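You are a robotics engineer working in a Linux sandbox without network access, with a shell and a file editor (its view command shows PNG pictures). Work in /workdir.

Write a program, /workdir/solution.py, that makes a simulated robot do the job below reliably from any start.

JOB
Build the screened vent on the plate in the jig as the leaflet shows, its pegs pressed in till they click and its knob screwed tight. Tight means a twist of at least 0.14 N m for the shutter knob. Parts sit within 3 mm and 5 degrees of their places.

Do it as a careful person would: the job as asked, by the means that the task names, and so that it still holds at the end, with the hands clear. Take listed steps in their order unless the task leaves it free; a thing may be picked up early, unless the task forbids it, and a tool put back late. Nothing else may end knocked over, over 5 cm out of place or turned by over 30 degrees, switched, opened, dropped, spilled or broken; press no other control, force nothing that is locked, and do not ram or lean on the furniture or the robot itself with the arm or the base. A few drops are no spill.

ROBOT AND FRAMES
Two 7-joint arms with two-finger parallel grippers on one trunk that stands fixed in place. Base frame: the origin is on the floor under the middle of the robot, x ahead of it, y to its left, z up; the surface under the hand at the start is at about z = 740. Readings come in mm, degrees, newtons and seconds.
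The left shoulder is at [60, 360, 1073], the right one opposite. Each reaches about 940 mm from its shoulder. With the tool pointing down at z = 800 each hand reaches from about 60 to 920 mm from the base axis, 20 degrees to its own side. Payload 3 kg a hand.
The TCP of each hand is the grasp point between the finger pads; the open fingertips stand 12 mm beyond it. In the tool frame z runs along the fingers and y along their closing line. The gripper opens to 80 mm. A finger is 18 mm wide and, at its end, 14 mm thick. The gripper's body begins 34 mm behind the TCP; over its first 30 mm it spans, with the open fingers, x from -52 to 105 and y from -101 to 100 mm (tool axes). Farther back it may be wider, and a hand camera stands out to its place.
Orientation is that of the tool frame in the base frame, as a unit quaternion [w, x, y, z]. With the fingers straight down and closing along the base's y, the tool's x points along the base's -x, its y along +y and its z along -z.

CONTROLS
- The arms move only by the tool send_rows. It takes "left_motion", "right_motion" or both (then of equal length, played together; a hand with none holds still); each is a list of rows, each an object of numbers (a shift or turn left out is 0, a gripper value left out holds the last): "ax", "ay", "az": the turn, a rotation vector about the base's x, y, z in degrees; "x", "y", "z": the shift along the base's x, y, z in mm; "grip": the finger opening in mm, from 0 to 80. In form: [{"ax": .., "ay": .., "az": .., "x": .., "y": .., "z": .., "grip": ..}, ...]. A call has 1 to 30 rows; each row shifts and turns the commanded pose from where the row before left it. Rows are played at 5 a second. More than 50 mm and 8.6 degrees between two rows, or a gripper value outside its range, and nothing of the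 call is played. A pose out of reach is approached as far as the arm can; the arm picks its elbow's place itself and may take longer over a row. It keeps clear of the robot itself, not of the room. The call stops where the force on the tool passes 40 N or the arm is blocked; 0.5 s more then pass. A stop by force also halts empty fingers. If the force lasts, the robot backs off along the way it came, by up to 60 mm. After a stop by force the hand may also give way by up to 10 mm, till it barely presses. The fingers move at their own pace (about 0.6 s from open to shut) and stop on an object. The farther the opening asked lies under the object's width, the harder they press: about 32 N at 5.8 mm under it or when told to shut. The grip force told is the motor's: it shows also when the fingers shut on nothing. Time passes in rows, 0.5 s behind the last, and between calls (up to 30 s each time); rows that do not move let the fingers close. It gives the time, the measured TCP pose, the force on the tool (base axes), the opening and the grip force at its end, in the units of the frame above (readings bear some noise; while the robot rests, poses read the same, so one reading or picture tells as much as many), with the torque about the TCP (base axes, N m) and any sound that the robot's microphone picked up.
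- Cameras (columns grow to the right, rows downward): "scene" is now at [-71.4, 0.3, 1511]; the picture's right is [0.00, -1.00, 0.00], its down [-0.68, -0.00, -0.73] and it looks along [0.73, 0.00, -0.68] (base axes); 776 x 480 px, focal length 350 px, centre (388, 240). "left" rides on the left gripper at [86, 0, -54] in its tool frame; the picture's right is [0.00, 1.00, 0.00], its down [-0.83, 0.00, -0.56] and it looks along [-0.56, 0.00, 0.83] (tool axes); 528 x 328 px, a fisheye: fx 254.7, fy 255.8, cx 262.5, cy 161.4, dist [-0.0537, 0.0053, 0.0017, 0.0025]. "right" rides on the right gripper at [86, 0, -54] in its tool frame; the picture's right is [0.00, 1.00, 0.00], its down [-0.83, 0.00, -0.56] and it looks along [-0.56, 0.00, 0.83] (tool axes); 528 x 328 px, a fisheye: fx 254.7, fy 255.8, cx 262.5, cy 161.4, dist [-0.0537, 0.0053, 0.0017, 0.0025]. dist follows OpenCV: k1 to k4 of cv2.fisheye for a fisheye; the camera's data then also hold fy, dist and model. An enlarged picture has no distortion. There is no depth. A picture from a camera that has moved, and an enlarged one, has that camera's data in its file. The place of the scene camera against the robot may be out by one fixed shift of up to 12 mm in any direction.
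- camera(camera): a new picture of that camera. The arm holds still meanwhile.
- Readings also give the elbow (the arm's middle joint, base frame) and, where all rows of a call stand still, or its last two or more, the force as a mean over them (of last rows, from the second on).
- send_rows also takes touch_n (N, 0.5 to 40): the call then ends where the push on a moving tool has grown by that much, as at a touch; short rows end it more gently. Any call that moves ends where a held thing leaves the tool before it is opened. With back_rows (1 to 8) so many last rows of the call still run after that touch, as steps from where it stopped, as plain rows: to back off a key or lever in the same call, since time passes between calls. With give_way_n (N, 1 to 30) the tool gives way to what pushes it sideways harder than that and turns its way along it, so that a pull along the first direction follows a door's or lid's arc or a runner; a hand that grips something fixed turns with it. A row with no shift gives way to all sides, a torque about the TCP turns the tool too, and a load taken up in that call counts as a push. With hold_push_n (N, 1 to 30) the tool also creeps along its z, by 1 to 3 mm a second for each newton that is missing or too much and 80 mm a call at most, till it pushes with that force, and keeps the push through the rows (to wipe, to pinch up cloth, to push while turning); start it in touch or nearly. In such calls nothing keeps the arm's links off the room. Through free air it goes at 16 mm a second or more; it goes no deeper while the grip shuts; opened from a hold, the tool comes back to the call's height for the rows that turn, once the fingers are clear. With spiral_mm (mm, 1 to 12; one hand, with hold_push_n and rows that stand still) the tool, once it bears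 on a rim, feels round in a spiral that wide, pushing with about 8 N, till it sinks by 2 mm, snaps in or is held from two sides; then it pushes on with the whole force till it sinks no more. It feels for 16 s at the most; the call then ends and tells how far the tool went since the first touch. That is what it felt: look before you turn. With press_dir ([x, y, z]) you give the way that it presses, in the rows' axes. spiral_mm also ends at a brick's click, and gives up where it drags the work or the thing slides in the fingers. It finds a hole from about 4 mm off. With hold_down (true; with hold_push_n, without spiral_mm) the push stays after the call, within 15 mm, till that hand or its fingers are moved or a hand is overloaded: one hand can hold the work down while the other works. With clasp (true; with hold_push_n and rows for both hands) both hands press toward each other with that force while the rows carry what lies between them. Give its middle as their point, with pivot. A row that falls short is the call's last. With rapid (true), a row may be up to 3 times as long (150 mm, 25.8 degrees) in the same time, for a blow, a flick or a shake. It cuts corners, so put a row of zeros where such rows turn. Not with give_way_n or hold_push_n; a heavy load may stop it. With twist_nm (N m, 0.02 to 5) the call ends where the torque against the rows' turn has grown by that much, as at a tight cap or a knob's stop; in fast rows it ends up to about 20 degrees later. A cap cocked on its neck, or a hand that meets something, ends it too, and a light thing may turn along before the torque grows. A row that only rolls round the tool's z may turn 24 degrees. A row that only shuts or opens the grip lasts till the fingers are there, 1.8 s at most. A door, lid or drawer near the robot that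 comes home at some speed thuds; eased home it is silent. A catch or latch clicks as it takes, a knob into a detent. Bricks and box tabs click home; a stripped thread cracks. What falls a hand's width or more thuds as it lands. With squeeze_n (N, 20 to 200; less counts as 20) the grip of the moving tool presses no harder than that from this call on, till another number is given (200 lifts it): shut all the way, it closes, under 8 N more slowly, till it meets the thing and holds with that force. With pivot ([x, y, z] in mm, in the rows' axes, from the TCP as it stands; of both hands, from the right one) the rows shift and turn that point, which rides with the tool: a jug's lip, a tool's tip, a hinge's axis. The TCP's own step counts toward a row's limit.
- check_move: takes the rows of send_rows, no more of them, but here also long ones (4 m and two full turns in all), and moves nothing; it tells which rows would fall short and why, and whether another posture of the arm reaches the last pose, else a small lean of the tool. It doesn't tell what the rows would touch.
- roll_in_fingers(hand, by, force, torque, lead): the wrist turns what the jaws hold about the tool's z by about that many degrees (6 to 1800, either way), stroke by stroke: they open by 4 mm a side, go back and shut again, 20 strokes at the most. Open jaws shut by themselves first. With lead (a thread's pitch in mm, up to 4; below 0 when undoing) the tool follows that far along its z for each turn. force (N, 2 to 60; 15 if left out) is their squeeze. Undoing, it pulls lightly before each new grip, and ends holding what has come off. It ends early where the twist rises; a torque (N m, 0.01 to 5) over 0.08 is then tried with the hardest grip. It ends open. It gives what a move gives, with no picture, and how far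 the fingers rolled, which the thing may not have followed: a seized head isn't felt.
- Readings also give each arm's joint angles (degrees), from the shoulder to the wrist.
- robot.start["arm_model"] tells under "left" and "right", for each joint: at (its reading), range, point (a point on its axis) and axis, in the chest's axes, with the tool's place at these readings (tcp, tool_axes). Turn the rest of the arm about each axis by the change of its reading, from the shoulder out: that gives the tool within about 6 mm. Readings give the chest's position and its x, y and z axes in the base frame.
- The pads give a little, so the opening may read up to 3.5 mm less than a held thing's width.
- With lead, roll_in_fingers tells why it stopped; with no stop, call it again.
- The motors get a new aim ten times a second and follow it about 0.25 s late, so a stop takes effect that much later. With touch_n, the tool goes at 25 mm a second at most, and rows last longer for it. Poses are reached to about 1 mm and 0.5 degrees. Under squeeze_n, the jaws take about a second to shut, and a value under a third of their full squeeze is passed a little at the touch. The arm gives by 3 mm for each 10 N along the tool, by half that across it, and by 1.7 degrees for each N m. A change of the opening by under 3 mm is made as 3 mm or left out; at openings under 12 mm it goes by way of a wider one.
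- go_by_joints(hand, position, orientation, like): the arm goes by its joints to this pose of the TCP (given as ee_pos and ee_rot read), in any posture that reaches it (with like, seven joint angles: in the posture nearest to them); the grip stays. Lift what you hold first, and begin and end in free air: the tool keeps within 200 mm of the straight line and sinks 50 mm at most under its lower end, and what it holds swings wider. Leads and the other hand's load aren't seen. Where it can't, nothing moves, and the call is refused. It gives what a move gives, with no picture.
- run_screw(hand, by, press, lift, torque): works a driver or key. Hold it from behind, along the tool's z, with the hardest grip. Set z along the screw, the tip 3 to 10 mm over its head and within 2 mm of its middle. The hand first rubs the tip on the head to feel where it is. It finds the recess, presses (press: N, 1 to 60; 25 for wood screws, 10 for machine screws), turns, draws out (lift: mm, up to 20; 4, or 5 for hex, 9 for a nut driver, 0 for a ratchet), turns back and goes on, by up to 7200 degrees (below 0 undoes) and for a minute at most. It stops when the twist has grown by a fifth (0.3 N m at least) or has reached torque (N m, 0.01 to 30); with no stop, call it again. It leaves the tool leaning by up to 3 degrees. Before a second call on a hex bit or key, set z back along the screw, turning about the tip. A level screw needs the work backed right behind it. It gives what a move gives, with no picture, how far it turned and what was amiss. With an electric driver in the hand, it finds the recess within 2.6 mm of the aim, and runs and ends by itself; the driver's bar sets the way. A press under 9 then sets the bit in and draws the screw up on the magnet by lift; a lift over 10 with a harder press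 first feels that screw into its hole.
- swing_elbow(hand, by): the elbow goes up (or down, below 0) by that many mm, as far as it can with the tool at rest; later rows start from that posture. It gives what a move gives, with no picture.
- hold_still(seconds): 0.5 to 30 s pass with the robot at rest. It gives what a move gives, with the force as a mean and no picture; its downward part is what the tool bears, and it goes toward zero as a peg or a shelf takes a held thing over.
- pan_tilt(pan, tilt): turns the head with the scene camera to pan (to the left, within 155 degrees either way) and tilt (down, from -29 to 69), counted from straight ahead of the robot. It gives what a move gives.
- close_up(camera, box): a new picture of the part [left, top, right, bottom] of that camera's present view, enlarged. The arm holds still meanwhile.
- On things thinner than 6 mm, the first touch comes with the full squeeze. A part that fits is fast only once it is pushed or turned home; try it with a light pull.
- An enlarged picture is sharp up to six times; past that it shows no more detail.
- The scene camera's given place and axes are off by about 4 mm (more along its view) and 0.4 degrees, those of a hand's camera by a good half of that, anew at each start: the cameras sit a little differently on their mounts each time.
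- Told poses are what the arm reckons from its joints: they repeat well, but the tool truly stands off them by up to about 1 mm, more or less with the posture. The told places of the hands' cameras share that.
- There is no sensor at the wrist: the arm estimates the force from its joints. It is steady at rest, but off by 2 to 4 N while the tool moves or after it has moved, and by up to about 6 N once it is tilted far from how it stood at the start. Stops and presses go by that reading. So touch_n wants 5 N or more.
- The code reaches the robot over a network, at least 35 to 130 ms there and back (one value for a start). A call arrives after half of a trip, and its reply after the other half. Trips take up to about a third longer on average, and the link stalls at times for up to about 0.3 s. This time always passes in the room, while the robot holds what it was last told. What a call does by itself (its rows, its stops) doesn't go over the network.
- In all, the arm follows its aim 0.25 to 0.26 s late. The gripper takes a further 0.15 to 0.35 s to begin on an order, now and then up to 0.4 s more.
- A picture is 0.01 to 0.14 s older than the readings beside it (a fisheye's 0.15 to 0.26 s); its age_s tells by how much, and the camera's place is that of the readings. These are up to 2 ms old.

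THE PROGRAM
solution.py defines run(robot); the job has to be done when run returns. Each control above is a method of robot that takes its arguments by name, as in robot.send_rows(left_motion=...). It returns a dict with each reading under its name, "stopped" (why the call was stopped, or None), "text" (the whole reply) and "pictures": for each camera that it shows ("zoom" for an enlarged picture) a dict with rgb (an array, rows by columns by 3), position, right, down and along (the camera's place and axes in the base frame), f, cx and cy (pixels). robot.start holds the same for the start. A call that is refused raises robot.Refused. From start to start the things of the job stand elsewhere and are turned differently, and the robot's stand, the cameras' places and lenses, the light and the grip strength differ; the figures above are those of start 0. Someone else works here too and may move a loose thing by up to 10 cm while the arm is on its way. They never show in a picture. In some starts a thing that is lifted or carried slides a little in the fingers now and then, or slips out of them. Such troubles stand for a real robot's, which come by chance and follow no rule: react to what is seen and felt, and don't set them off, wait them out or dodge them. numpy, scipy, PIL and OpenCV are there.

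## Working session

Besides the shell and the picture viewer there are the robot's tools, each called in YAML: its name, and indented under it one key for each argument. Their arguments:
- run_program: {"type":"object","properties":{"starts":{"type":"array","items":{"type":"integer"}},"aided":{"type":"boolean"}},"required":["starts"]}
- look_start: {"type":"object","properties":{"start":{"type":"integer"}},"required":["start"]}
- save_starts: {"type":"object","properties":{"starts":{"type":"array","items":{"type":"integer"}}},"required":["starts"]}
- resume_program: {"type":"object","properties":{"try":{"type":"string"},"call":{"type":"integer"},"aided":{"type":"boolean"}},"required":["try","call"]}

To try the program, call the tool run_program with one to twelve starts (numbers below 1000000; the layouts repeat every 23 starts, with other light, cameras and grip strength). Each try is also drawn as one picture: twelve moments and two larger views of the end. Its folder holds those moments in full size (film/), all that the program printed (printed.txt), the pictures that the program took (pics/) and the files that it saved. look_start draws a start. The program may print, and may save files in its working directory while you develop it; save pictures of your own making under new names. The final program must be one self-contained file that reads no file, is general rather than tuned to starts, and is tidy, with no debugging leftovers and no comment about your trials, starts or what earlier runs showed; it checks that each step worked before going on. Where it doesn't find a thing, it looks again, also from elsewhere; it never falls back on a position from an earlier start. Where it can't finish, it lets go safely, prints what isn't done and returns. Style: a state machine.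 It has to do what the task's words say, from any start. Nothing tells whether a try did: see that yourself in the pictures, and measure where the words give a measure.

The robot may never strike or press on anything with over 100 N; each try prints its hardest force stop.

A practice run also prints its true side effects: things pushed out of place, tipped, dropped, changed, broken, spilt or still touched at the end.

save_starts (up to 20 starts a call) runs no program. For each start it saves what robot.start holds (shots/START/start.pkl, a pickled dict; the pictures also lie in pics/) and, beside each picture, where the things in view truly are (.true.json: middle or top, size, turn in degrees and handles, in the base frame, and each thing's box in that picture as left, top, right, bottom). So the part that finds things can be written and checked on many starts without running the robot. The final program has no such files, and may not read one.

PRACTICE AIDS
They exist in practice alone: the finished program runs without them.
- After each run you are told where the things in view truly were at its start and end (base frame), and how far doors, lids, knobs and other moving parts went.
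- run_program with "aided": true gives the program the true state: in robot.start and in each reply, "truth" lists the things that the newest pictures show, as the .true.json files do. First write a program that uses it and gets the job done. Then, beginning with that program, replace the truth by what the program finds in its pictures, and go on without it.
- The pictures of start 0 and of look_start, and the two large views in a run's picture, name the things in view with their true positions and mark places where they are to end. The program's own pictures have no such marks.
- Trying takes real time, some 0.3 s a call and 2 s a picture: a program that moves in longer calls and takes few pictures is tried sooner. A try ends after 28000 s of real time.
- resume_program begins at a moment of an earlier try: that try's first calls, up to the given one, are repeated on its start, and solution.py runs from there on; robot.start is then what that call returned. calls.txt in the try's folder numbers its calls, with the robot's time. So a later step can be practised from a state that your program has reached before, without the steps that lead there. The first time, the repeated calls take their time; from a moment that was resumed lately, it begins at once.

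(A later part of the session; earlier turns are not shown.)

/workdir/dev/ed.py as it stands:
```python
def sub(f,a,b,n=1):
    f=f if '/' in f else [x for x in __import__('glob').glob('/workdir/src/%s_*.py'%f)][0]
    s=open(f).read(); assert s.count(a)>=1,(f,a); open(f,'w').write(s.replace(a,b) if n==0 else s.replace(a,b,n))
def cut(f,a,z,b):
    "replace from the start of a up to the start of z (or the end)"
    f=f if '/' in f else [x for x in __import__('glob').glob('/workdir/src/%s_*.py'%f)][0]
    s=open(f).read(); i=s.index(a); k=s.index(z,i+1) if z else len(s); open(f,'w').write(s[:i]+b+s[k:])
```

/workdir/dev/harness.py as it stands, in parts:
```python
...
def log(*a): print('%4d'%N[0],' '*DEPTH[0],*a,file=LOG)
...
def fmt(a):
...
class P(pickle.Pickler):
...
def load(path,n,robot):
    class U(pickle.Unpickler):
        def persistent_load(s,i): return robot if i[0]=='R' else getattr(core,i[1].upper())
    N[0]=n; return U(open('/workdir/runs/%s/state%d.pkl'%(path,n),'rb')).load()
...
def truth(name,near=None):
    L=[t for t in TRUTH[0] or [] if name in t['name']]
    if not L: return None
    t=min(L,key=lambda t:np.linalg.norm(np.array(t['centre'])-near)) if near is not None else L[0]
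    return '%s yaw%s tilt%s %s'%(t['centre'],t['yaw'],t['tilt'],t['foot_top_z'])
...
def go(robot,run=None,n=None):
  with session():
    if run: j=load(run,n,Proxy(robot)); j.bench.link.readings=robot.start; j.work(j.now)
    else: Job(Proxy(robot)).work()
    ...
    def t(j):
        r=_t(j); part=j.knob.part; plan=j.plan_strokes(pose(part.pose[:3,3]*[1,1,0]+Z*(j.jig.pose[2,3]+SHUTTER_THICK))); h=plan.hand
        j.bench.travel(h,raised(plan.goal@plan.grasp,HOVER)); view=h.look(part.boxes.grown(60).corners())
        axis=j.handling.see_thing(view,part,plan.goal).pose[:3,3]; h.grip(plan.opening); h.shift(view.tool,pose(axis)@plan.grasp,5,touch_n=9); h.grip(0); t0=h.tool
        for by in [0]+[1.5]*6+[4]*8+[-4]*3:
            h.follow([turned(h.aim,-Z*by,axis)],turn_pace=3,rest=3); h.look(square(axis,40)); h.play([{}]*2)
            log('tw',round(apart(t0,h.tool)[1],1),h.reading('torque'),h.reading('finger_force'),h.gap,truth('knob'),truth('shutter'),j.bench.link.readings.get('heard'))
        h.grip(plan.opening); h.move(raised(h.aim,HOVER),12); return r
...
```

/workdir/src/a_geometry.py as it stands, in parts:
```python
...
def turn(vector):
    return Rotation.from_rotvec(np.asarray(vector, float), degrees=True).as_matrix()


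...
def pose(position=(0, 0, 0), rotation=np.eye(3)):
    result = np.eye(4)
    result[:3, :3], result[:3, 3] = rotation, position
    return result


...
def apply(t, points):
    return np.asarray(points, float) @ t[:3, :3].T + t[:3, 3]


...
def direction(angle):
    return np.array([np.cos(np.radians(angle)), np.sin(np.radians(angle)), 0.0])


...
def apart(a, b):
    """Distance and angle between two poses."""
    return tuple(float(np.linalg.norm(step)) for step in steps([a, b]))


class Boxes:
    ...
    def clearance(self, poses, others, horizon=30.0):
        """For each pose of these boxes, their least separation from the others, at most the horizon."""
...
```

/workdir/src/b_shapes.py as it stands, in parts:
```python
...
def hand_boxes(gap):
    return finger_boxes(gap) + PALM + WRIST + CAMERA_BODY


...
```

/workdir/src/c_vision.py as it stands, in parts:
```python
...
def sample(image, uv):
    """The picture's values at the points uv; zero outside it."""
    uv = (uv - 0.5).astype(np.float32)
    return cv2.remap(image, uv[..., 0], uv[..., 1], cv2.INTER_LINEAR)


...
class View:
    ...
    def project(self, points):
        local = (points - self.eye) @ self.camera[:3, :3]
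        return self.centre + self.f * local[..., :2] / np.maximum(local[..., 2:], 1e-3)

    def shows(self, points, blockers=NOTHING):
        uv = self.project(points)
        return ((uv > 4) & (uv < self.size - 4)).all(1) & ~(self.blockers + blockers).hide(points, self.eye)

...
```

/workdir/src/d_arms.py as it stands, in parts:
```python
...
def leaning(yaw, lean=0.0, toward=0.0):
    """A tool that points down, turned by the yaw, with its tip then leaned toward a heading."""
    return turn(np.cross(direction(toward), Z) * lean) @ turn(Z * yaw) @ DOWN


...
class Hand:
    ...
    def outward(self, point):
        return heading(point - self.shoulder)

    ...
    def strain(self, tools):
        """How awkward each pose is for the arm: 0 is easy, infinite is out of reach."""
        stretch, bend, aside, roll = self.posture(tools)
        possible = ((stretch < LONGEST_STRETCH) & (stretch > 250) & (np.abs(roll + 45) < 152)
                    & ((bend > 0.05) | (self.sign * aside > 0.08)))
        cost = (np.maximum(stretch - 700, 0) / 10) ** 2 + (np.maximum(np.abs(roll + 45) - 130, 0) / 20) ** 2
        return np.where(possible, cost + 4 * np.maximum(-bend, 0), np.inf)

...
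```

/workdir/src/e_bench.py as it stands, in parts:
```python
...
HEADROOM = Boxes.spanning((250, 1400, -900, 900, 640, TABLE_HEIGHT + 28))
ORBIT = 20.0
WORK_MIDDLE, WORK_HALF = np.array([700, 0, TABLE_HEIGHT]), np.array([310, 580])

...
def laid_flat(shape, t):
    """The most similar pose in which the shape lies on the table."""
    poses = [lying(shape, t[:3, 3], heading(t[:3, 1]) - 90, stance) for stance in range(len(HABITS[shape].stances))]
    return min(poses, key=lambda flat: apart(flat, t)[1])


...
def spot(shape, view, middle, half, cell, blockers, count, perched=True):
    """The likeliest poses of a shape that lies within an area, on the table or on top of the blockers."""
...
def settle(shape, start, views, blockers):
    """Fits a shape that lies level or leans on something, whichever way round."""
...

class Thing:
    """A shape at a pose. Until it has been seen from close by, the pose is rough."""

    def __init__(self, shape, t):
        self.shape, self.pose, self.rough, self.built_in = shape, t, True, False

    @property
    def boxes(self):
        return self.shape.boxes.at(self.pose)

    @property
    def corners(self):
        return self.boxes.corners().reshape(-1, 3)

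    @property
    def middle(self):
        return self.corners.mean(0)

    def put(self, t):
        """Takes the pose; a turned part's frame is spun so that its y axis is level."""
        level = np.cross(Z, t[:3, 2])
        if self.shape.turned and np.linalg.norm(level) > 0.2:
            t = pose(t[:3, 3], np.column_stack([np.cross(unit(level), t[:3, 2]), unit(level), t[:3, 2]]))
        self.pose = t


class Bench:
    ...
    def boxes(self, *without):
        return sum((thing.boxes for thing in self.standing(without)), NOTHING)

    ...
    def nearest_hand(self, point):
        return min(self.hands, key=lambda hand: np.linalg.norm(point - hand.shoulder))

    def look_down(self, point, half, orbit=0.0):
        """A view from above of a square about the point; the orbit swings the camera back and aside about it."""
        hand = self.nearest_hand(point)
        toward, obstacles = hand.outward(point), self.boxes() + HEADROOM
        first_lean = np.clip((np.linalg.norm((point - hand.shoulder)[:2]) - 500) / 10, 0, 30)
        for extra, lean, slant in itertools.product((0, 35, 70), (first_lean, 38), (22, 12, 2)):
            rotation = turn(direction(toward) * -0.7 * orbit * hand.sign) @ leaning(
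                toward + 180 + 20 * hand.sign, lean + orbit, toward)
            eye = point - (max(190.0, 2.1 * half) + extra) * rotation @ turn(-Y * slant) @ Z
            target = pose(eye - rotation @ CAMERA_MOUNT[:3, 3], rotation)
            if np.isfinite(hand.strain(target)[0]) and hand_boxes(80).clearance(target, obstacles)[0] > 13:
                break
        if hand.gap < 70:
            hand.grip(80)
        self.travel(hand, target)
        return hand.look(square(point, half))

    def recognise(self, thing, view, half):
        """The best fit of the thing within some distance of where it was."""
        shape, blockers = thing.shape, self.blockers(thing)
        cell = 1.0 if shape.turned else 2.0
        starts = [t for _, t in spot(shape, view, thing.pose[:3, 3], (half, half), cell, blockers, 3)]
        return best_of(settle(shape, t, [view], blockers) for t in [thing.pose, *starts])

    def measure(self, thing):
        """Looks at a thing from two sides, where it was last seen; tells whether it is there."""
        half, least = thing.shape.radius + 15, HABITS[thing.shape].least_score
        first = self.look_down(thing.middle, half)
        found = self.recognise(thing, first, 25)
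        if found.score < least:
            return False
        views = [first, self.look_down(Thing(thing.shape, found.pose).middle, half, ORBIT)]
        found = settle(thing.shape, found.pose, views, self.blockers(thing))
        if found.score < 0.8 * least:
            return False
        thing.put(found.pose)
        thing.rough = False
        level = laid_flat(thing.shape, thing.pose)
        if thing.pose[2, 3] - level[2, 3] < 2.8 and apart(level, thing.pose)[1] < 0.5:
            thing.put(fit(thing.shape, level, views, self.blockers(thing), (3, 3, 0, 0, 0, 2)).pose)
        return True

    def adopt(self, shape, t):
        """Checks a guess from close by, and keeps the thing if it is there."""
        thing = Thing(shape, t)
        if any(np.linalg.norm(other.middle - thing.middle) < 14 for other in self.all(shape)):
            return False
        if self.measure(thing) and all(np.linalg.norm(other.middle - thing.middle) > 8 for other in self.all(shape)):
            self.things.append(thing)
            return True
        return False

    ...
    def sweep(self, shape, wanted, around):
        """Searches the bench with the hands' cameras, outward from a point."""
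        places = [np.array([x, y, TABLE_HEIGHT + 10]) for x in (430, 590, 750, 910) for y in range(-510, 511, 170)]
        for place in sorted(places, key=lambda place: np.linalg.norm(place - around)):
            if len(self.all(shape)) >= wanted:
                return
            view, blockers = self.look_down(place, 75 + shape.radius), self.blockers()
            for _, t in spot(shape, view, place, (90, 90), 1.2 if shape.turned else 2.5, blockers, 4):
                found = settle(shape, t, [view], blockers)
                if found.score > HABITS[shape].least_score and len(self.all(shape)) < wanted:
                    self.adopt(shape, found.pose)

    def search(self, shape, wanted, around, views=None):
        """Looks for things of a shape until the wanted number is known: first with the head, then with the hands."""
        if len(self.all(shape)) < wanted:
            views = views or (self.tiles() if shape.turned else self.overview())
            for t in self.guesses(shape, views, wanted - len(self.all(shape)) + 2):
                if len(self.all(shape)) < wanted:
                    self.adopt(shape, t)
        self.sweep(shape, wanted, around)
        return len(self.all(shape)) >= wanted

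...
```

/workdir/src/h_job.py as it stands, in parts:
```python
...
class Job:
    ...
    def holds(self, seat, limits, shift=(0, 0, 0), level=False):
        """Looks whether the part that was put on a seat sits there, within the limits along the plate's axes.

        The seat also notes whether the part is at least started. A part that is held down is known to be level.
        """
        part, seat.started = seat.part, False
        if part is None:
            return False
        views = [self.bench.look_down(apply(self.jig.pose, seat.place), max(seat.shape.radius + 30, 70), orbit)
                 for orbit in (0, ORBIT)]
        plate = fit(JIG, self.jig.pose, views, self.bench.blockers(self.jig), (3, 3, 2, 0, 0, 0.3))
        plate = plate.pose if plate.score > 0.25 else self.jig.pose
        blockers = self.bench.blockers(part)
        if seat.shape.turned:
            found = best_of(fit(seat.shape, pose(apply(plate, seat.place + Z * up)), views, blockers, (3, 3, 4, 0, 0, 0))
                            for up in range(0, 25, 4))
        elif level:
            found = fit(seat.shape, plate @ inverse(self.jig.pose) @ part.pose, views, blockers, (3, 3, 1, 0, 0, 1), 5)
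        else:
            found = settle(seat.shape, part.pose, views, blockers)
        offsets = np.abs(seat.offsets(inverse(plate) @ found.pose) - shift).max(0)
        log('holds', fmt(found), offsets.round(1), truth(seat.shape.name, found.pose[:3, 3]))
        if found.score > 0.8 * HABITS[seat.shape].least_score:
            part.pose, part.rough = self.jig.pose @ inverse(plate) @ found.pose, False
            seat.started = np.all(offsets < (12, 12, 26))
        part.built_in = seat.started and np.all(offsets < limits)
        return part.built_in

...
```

View /tmp/a.png

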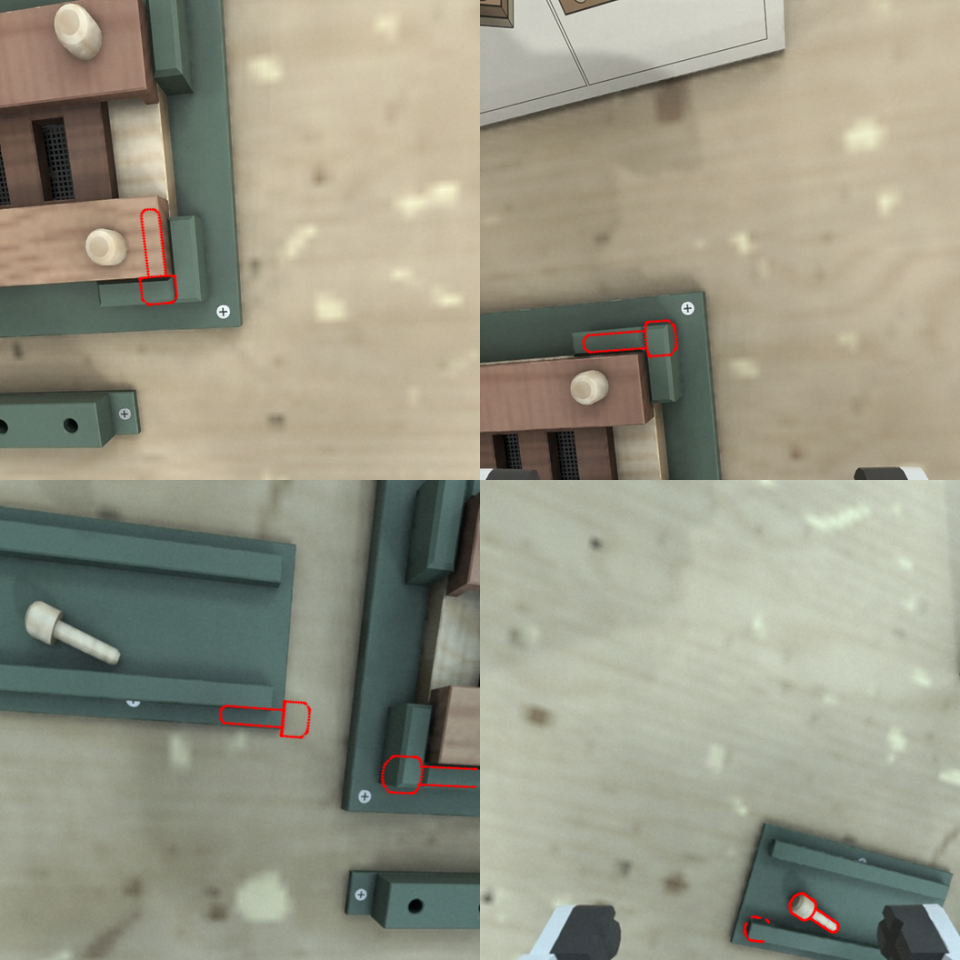

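```bash
cd /workdir; PYTHONPATH=dev python - <<'E'
from ed import *
sub('e','class Thing:','''def sightings(shape, starts, view, blockers):
    """The fits from the starts that can be believed, best first. A peg is also no darker than what is around it."""
    def pale(t):
        points = apply(t, np.outer([-31, -27, -23, -19, -15, -2, -1, 0, 1, 2], Z))
        shades = sample(view.shade.mean(2), view.project(points)[None])[0, view.shows(points, blockers)]
        return len(shades) > 3 and np.percentile(shades, 25) > 0.8 * np.percentile(view.shade.mean(2), 60)

    fits = [settle(shape, t, [view], blockers) for t in starts]
    return sorted((found for found in fits if found.score > HABITS[shape].least_score
                   and (shape is not PEG or pale(found.pose))), key=lambda found: -found.score)


class Thing:''')
cut('e','    def recognise','        found = settle(thing.shape, found.pose, views','''    def measure(self, thing):
        """Looks at a thing from two sides, where it was last seen; tells whether it is there."""
        shape, blockers = thing.shape, self.blockers(thing)
        first = self.look_down(thing.middle, shape.radius + 15)
        starts = [t for _, t in spot(shape, first, thing.pose[:3, 3], (25, 25), 1 if shape.turned else 2, blockers, 3)]
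        seen = sightings(shape, [thing.pose, *starts], first, blockers)
        if not seen:
            return False
        views = [first, self.look_down(Thing(shape, seen[0].pose).middle, shape.radius + 15, ORBIT)]
''')
cut('e','        found = settle(thing.shape, found.pose, views','    def adopt','''        found = settle(shape, seen[0].pose, views, blockers)
        log('   seen', fmt(seen[0]), 'both', fmt(found), truth(shape.name, found.pose[:3, 3]))
        if found.score < 0.8 * HABITS[shape].least_score:
            return False
        thing.put(found.pose)
        thing.rough = False
        level = laid_flat(shape, thing.pose)
        if thing.pose[2, 3] - level[2, 3] < 2.8 and apart(level, thing.pose)[1] < 0.5:
            thing.put(fit(shape, level, views, blockers, (3, 3, 0, 0, 0, 2)).pose)
        return True

''')
cut('e','            for _, t in spot(shape, view, place, (90, 90)','    def search','''            starts = [t for _, t in spot(shape, view, place, (90, 90), 1.2 if shape.turned else 2.5, blockers, 5)]
            for found in sightings(shape, starts, view, blockers):
                if len(self.all(shape)) < wanted:
                    self.adopt(shape, found.pose)

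''')
E
cat > solution.py <<'E'
import sys; sys.path.insert(0,'/workdir/dev')
from harness import *
def run(robot): go(robot)
E
cat > dev/st <<'E'
#!/bin/bash
# st RUN : states and troubles
for d in /workdir/runs/$1*; do echo -n "$(basename $d): "; grep -E "STATE|TROUBLE|go_by_joints|Traceback|its limit" $d/log.txt | awk '{ if ($2=="STATE") { if ($3!=p) printf "%s:%s ",$1,$3; else printf "%s ",$1; p=$3 } else if ($2=="TROUBLE") printf "[T%s] ",$1; else if ($0~/its limit/) printf "[F%s] ",$1; else if ($0~/Traceback/) printf "[CRASH] "; else printf "[J%s] ",$1 } END{print ""}'; done
E
chmod +x dev/st; cd /tmp/w; cat > t5.py <<'E'
import sys,glob; sys.path.insert(0,'/workdir/dev')
from harness import *
j=load('028_start3',452,None); b=j.bench
class Stop(Exception): pass
def tr(h,t): print(h.side,fmt(t),'eye',(t@CAMERA_MOUNT)[:3,3].round(),h.strain(t).round(1),hand_boxes(80).clearance(t,b.boxes()+HEADROOM).round()); raise Stop
b.travel=tr
for h in b.hands: h.link.readings[h.side+'_finger_gap']=80
for p,half in (((810,-30,768),140),((853,55,792),70),((480,0,748),50),((915,-367,748),50),((915,-137,748),50),((700,-30,748),50),((430,510,748),110)):
  for o in (0,20):
    try: b.look_down(np.array(p,float),half,o)
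    except Stop: pass
E
python t5.py
```

```text
right <732.1 -73.5 968.0 y-173.7 z[0.46, 0.2, -0.87]> eye [ 782.  -83. 1056.] [0.] [30.]
right <537.6 -151.3 876.4 y-168.4 z[0.72, 0.46, -0.51]> eye [ 555. -200.  964.] [inf] [30.]
left <783.7 76.4 890.2 y-183.5 z[0.47, -0.18, -0.87]> eye [834.  89. 978.] [0.] [30.]
left <650.3 118.1 844.5 y-188.9 z[0.75, -0.42, -0.51]> eye [665. 168. 932.] [inf] [28.]
left <458.0 12.3 867.4 y-200.7 z[0.07, -0.06, -1.0]> eye [534. -14. 930.] [0.] [30.]
left <310.1 127.3 800.5 y-208.4 z[0.56, -0.65, -0.51]> eye [341. 169. 888.] [inf] [-16.]
right <842.7 -361.5 846.2 y-198.0 z[0.5, -0.0, -0.87]> eye [ 885. -391.  934.] [0.] [30.]
right <703.3 -351.4 800.5 y-192.6 z[0.85, 0.12, -0.51]> eye [ 699. -403.  888.] [inf] [-16.]
right <843.8 -150.5 846.2 y-182.9 z[0.48, 0.13, -0.87]> eye [ 892. -168.  934.] [0.] [30.]
right <706.5 -177.0 800.5 y-177.5 z[0.79, 0.34, -0.51]> eye [ 716. -228.  888.] [inf] [-16.]
right <646.2 -52.2 855.3 y-171.4 z[0.33, 0.17, -0.93]> eye [708. -53. 936.] [0.] [30.]
right <505.4 -114.7 800.5 y-164.9 z[0.69, 0.5, -0.51]> eye [ 526. -163.  888.] [inf] [-16.]
left <430.7 510.6 907.2 y-137.9 z[0.0, 0.0, -1.0]> eye [494. 568. 962.] [0.] [30.]
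left <205.1 410.3 822.5 y-145.8 z[0.83, 0.2, -0.51]> eye [182. 457. 910.] [inf] [30.]
```

```bash
cd /workdir; PYTHONPATH=dev python - <<'E'
from ed import *
cut('e','    def look_down','            target = pose(eye','''    def look_down(self, point, half, slant=22, aside=0.0):
        """A view from above of a square about the point, which lies at that slant and aside from the tool's z."""
        hand = self.nearest_hand(point)
        toward, obstacles = hand.outward(point), self.boxes() + HEADROOM
        first_lean = np.clip((np.linalg.norm((point - hand.shoulder)[:2]) - 500) / 10, 0, 30)
        for extra, less, more in itertools.product((0, 35, 70), (0, 10, 20), (0, -8, 8, -16)):
            rotation = leaning(toward + 180 + 20 * hand.sign, first_lean + more, toward)
            back = -rotation @ turn(-Y * (slant - less)) @ Z + aside * hand.sign * direction(toward + 90)
            eye = point + (max(190.0, 2.1 * half) + extra) * back
''')
sub('e','ORBIT = 20.0\n','FIRST_VIEW, SECOND_VIEW = {"slant": 28}, {"slant": 11, "aside": 0.36}\n')
sub('e','shape.radius + 15, ORBIT)]','shape.radius + 15, **SECOND_VIEW)]')
sub('e','first = self.look_down(thing.middle, shape.radius + 15)','first = self.look_down(thing.middle, shape.radius + 15, **FIRST_VIEW)')
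sub('h',''' 70), orbit)
                 for orbit in (0, ORBIT)]''',''' 70), **way)
                 for way in (FIRST_VIEW, SECOND_VIEW)]''')
E
cd /tmp/w; sed -i 's/for o in (0,20):/for o in (FIRST_VIEW,SECOND_VIEW):/; s/half,o)/half,**o)/' t5.py; python t5.py
```

```text
right <762.6 -70.4 969.8 y-173.7 z[0.46, 0.2, -0.87]> eye [ 813.  -80. 1058.] [0.] [30.]
right <719.7 -174.3 956.4 y-173.7 z[0.46, 0.2, -0.87]> eye [ 770. -184. 1044.] [0.] [30.]
left <803.6 75.3 891.3 y-183.5 z[0.47, -0.18, -0.87]> eye [853.  88. 979.] [0.] [30.]
left <772.6 141.1 882.7 y-183.5 z[0.47, -0.18, -0.87]> eye [823. 153. 971.] [0.] [30.]
left <475.4 5.5 860.6 y-200.7 z[0.07, -0.06, -1.0]> eye [551. -21. 923.] [0.] [30.]
left <469.2 77.1 874.6 y-200.7 z[0.07, -0.06, -1.0]> eye [545.  51. 937.] [0.] [30.]
right <861.5 -367.8 847.3 y-198.0 z[0.5, -0.0, -0.87]> eye [ 903. -397.  935.] [0.] [30.]
right <808.7 -417.7 838.7 y-198.0 z[0.5, -0.0, -0.87]> eye [ 851. -447.  927.] [0.] [30.]
right <863.6 -151.7 847.3 y-182.9 z[0.48, 0.13, -0.87]> eye [ 912. -169.  935.] [0.] [30.]
right <825.5 -213.6 838.7 y-182.9 z[0.48, 0.13, -0.87]> eye [ 874. -231.  927.] [0.] [30.]
right <665.8 -49.0 853.8 y-171.4 z[0.33, 0.17, -0.93]> eye [727. -50. 935.] [0.] [30.]
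right <641.6 -118.1 852.6 y-171.4 z[0.33, 0.17, -0.93]> eye [ 703. -119.  934.] [0.] [30.]
left <447.0 525.3 897.0 y-137.9 z[0.0, 0.0, -1.0]> eye [511. 583. 952.] [0.] [30.]
left <367.9 559.2 919.8 y-137.9 z[0.0, 0.0, -1.0]> eye [431. 617. 975.] [0.] [30.]
```

```bash
cd /workdir; sed -i 's/"aside": 0.36/"aside": 0.25/' src/e_bench.py
```

```text
(no output)
```

run_program:
  starts: [3,5,6,7,8,9]
  aided: true

```text
start 3: the program ran to its end; ended at 1476 s after 701 calls; force stops 0; side effects: none; picture: runs/029_start3/film.png
truly, at the start (base frame, mm): insect screen middle [810.0, 188.0, 756.0], turned 0.0 degrees; slotted shutter middle [897.0, 292.0, 753.0], turned -59.0 degrees; rebated guide middle [800.0, -225.0, 749.0], turned 0.0 degrees; rebated guide middle [742.0, -372.0, 749.0], turned 135.0 degrees; headed peg middle [801.0, 256.0, 752.0], turned -32.0 degrees; headed peg middle [587.0, -202.0, 747.0], turned -57.0 degrees; headed peg middle [574.0, 1.0, 747.0], turned -164.0 degrees; headed peg middle [655.0, 102.0, 750.0], turned 72.0 degrees; shutter knob middle [780.0, 122.0, 758.0], turned -176.0 degrees; vent plate middle [810.0, -30.0, 760.0], turned -90.0 degrees
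truly, at the end (base frame, mm): insect screen middle [810.0, -31.0, 765.0], turned -90.0 degrees; slotted shutter middle [810.0, -31.0, 779.0], turned -90.0 degrees; rebated guide middle [770.0, -30.0, 777.0], turned 90.0 degrees; rebated guide middle [850.0, -30.0, 777.0], turned -90.0 degrees; headed peg middle [767.0, 55.0, 777.0], turned -122.0 degrees; headed peg middle [853.0, -115.0, 777.0], turned -131.0 degrees; headed peg middle [853.0, 55.0, 777.0], turned 94.0 degrees; headed peg middle [767.0, -115.0, 777.0], turned 166.0 degrees; shutter knob middle [810.0, -31.0, 797.0], turned -129.0 degrees
The vent is built.

start 5: the program ran to its end; ended at 1493 s after 704 calls; force stops 0; side effects: none; picture: runs/029_start5/film.png
truly, at the start (base frame, mm): insect screen middle [810.0, 188.0, 756.0], turned 0.0 degrees; slotted shutter middle [794.0, 332.0, 760.0], turned 161.0 degrees; rebated guide middle [748.0, -208.0, 749.0], turned -10.0 degrees; rebated guide middle [860.0, -324.0, 749.0], turned -177.0 degrees; headed peg middle [758.0, 243.0, 747.0], turned 137.0 degrees; headed peg middle [700.0, 151.0, 747.0], turned -58.0 degrees; headed peg middle [634.0, -5.0, 747.0], turned 74.0 degrees; headed peg middle [709.0, -13.0, 747.0], turned -145.0 degrees; shutter knob middle [563.0, 84.0, 758.0], turned -51.0 degrees; vent plate middle [810.0, -30.0, 760.0], turned -90.0 degrees
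truly, at the end (base frame, mm): insect screen middle [810.0, -31.0, 765.0], turned 90.0 degrees; slotted shutter middle [810.0, -31.0, 779.0], turned 90.0 degrees; rebated guide middle [770.0, -30.0, 777.0], turned 90.0 degrees; rebated guide middle [850.0, -30.0, 777.0], turned -90.0 degrees; headed peg middle [767.0, 55.0, 777.0], turned -146.0 degrees; headed peg middle [853.0, 55.0, 777.0], turned 98.0 degrees; headed peg middle [767.0, -115.0, 777.0], turned 173.0 degrees; headed peg middle [853.0, -115.0, 777.0], turned -142.0 degrees; shutter knob middle [810.0, -31.0, 797.0], turned -50.0 degrees
the pegs: the peg does not find its hole
The vent is built.

start 6: the program ran to its end; ended at 700 s after 363 calls; force stops 0; side effects: none; picture: runs/029_start6/film.png
truly, at the start (base frame, mm): insect screen middle [810.0, 288.0, 756.0], turned 0.0 degrees; slotted shutter middle [839.0, 412.0, 764.0], turned 86.0 degrees; rebated guide middle [641.0, -137.0, 749.0], turned 172.0 degrees; rebated guide middle [728.0, -289.0, 749.0], turned -25.0 degrees; headed peg middle [730.0, 223.0, 747.0], turned 104.0 degrees; headed peg middle [631.0, 160.0, 747.0], turned -169.0 degrees; headed peg middle [627.0, -24.0, 747.0], turned -101.0 degrees; headed peg middle [562.0, 19.0, 747.0], turned -63.0 degrees; shutter knob middle [878.0, -139.0, 758.0], turned -147.0 degrees; vent plate middle [810.0, 70.0, 760.0], turned -90.0 degrees
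truly, at the end (base frame, mm): insect screen middle [810.0, 70.0, 765.0], turned -90.0 degrees; slotted shutter middle [811.0, 70.0, 779.0], turned -90.0 degrees; rebated guide middle [850.0, 69.0, 777.0], turned -90.0 degrees; rebated guide middle [728.0, -289.0, 749.0], turned -25.0 degrees; headed peg middle [466.0, 111.0, 747.0], turned 91.0 degrees; headed peg middle [631.0, 160.0, 747.0], turned -169.0 degrees; headed peg middle [627.0, -24.0, 747.0], turned -101.0 degrees; headed peg middle [562.0, 19.0, 747.0], turned -63.0 degrees; shutter knob middle [878.0, -139.0, 758.0], turned -147.0 degrees
the near guide: the guide cannot be taken where it lies
the near guide: the guide cannot be taken where it lies
the near guide: the guide cannot be taken where it lies
the near guide: the guide cannot be taken where it lies
the near guide: the guide cannot be taken where it lies
the near guide: the guide cannot be taken where it lies
the near guide: the guide cannot be taken where it lies
the near guide: the guide cannot be taken where it lies
the near guide: the guide cannot be taken where it lies
Not done: the near guide, the pegs, the knob, tightening the knob, the last check

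start 7: the program ran to its end; ended at 483 s after 226 calls; force stops 0; side effects: none; picture: runs/029_start7/film.png
truly, at the start (base frame, mm): insect screen middle [810.0, 188.0, 756.0], turned 0.0 degrees; slotted shutter middle [789.0, 319.0, 762.0], turned -36.0 degrees; rebated guide middle [821.0, -232.0, 749.0], turned 1.0 degrees; rebated guide middle [826.0, -409.0, 749.0], turned -145.0 degrees; headed peg middle [713.0, 83.0, 752.0], turned 165.0 degrees; headed peg middle [592.0, 92.0, 747.0], turned 123.0 degrees; headed peg middle [555.0, -166.0, 747.0], turned 107.0 degrees; headed peg middle [915.0, -137.0, 747.0], turned 14.0 degrees; shutter knob middle [582.0, -42.0, 758.0], turned 150.0 degrees; vent plate middle [810.0, -30.0, 760.0], turned -90.0 degrees
truly, at the end (base frame, mm): insect screen middle [810.0, -31.0, 765.0], turned -90.0 degrees; slotted shutter middle [809.0, -31.0, 779.0], turned -90.0 degrees; rebated guide middle [821.0, -232.0, 749.0], turned 1.0 degrees; rebated guide middle [826.0, -409.0, 749.0], turned -145.0 degrees; headed peg middle [713.0, 83.0, 752.0], turned 165.0 degrees; headed peg middle [592.0, 92.0, 747.0], turned 123.0 degrees; headed peg middle [555.0, -166.0, 747.0], turned 107.0 degrees; shutter knob middle [582.0, -42.0, 758.0], turned 150.0 degrees
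clearing the room round the jig: the peg cannot be taken where it lies
clearing the room round the jig: the peg cannot be taken where it lies
clearing the room round the jig: the peg cannot be taken where it lies
clearing the room round the jig: the peg cannot be taken where it lies
clearing the room round the jig: the peg cannot be taken where it lies
clearing the room round the jig: the peg cannot be taken where it lies
clearing the room round the jig: the peg cannot be taken where it lies
clearing the room round the jig: the peg cannot be taken where it lies
clearing the room round the jig: the peg cannot be taken where it lies
Not done: clearing the room round the jig, the far guide, the near guide, the pegs, the knob, tightening the knob, the last check

start 8: the program ran to its end; ended at 1423 s after 718 calls; force stops 0; side effects: none; picture: runs/029_start8/film.png
truly, at the start (base frame, mm): insect screen middle [810.0, 188.0, 756.0], turned 0.0 degrees; slotted shutter middle [811.0, 301.0, 765.0], turned -49.0 degrees; rebated guide middle [773.0, -218.0, 749.0], turned -4.0 degrees; rebated guide middle [898.0, -301.0, 749.0], turned -8.0 degrees; headed peg middle [669.0, 261.0, 747.0], turned 128.0 degrees; headed peg middle [627.0, -269.0, 747.0], turned 77.0 degrees; headed peg middle [755.0, 117.0, 747.0], turned 110.0 degrees; headed peg middle [558.0, 59.0, 747.0], turned -69.0 degrees; shutter knob middle [845.0, -390.0, 758.0], turned -51.0 degrees; vent plate middle [810.0, -30.0, 760.0], turned -90.0 degrees
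truly, at the end (base frame, mm): insect screen middle [810.0, -31.0, 765.0], turned -90.0 degrees; slotted shutter middle [810.0, -12.0, 779.0], turned -90.0 degrees; rebated guide middle [850.0, -30.0, 777.0], turned -90.0 degrees; rebated guide middle [770.0, -30.0, 777.0], turned 90.0 degrees; headed peg middle [853.0, 55.0, 777.0], turned 98.0 degrees; headed peg middle [767.0, 55.0, 778.0], turned -168.0 degrees; headed peg middle [853.0, -115.0, 777.0], turned 151.0 degrees; headed peg middle [767.0, -115.0, 777.0], turned -121.0 degrees; shutter knob middle [810.0, -12.0, 797.0], turned -50.0 degrees
clearing the room round the jig: stopped in row 11 (left hand): the held thing left the tool; the commanded pose is now the measured one
the near guide: stopped in row 8 (right hand): the held thing left the tool; the commanded pose is now the measured one
the pegs: stopped in row 5 (right hand): the held thing left the tool; the commanded pose is now the measured one
the last check: the shutter is not seen in its place
the last check: the shutter is not seen in its place
the last check: the shutter is not seen in its place
the last check: the shutter is not seen in its place
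the last check: the shutter is not seen in its place
the last check: the shutter is not seen in its place
the last check: the shutter is not seen in its place
the last check: the shutter is not seen in its place
Not done: the last check

start 9: the program ran to its end; ended at 865 s after 450 calls; force stops 0; side effects: none; picture: runs/029_start9/film.png
truly, at the start (base frame, mm): insect screen middle [810.0, 138.0, 756.0], turned 0.0 degrees; slotted shutter middle [775.0, 230.0, 765.0], turned -33.0 degrees; rebated guide middle [834.0, -249.0, 749.0], turned 2.0 degrees; rebated guide middle [697.0, -378.0, 749.0], turned -26.0 degrees; headed peg middle [620.0, -160.0, 747.0], turned -160.0 degrees; headed peg middle [740.0, 73.0, 747.0], turned -57.0 degrees; headed peg middle [653.0, -255.0, 747.0], turned 143.0 degrees; headed peg middle [577.0, 31.0, 747.0], turned 170.0 degrees; shutter knob middle [569.0, -57.0, 758.0], turned 170.0 degrees; vent plate middle [810.0, -80.0, 760.0], turned -90.0 degrees
truly, at the end (base frame, mm): insect screen middle [810.0, -81.0, 765.0], turned 90.0 degrees; slotted shutter middle [811.0, -80.0, 779.0], turned -90.0 degrees; rebated guide middle [850.0, -80.0, 777.0], turned -90.0 degrees; rebated guide middle [697.0, -378.0, 749.0], turned -26.0 degrees; headed peg middle [620.0, -160.0, 747.0], turned -160.0 degrees; headed peg middle [480.0, 40.0, 747.0], turned -145.0 degrees; headed peg middle [653.0, -255.0, 747.0], turned 143.0 degrees; headed peg middle [577.0, 31.0, 747.0], turned 170.0 degrees; shutter knob middle [569.0, -57.0, 758.0], turned 170.0 degrees
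the near guide: the guide cannot be taken where it lies
the near guide: the guide cannot be taken where it lies
the near guide: the guide cannot be taken where it lies
the near guide: the guide cannot be taken where it lies
the near guide: the guide cannot be taken where it lies
the near guide: the guide cannot be taken where it lies
the near guide: the guide cannot be taken where it lies
the near guide: the guide cannot be taken where it lies
the near guide: the guide cannot be taken where it lies
Not done: the near guide, the pegs, the knob, tightening the knob, the last check
```

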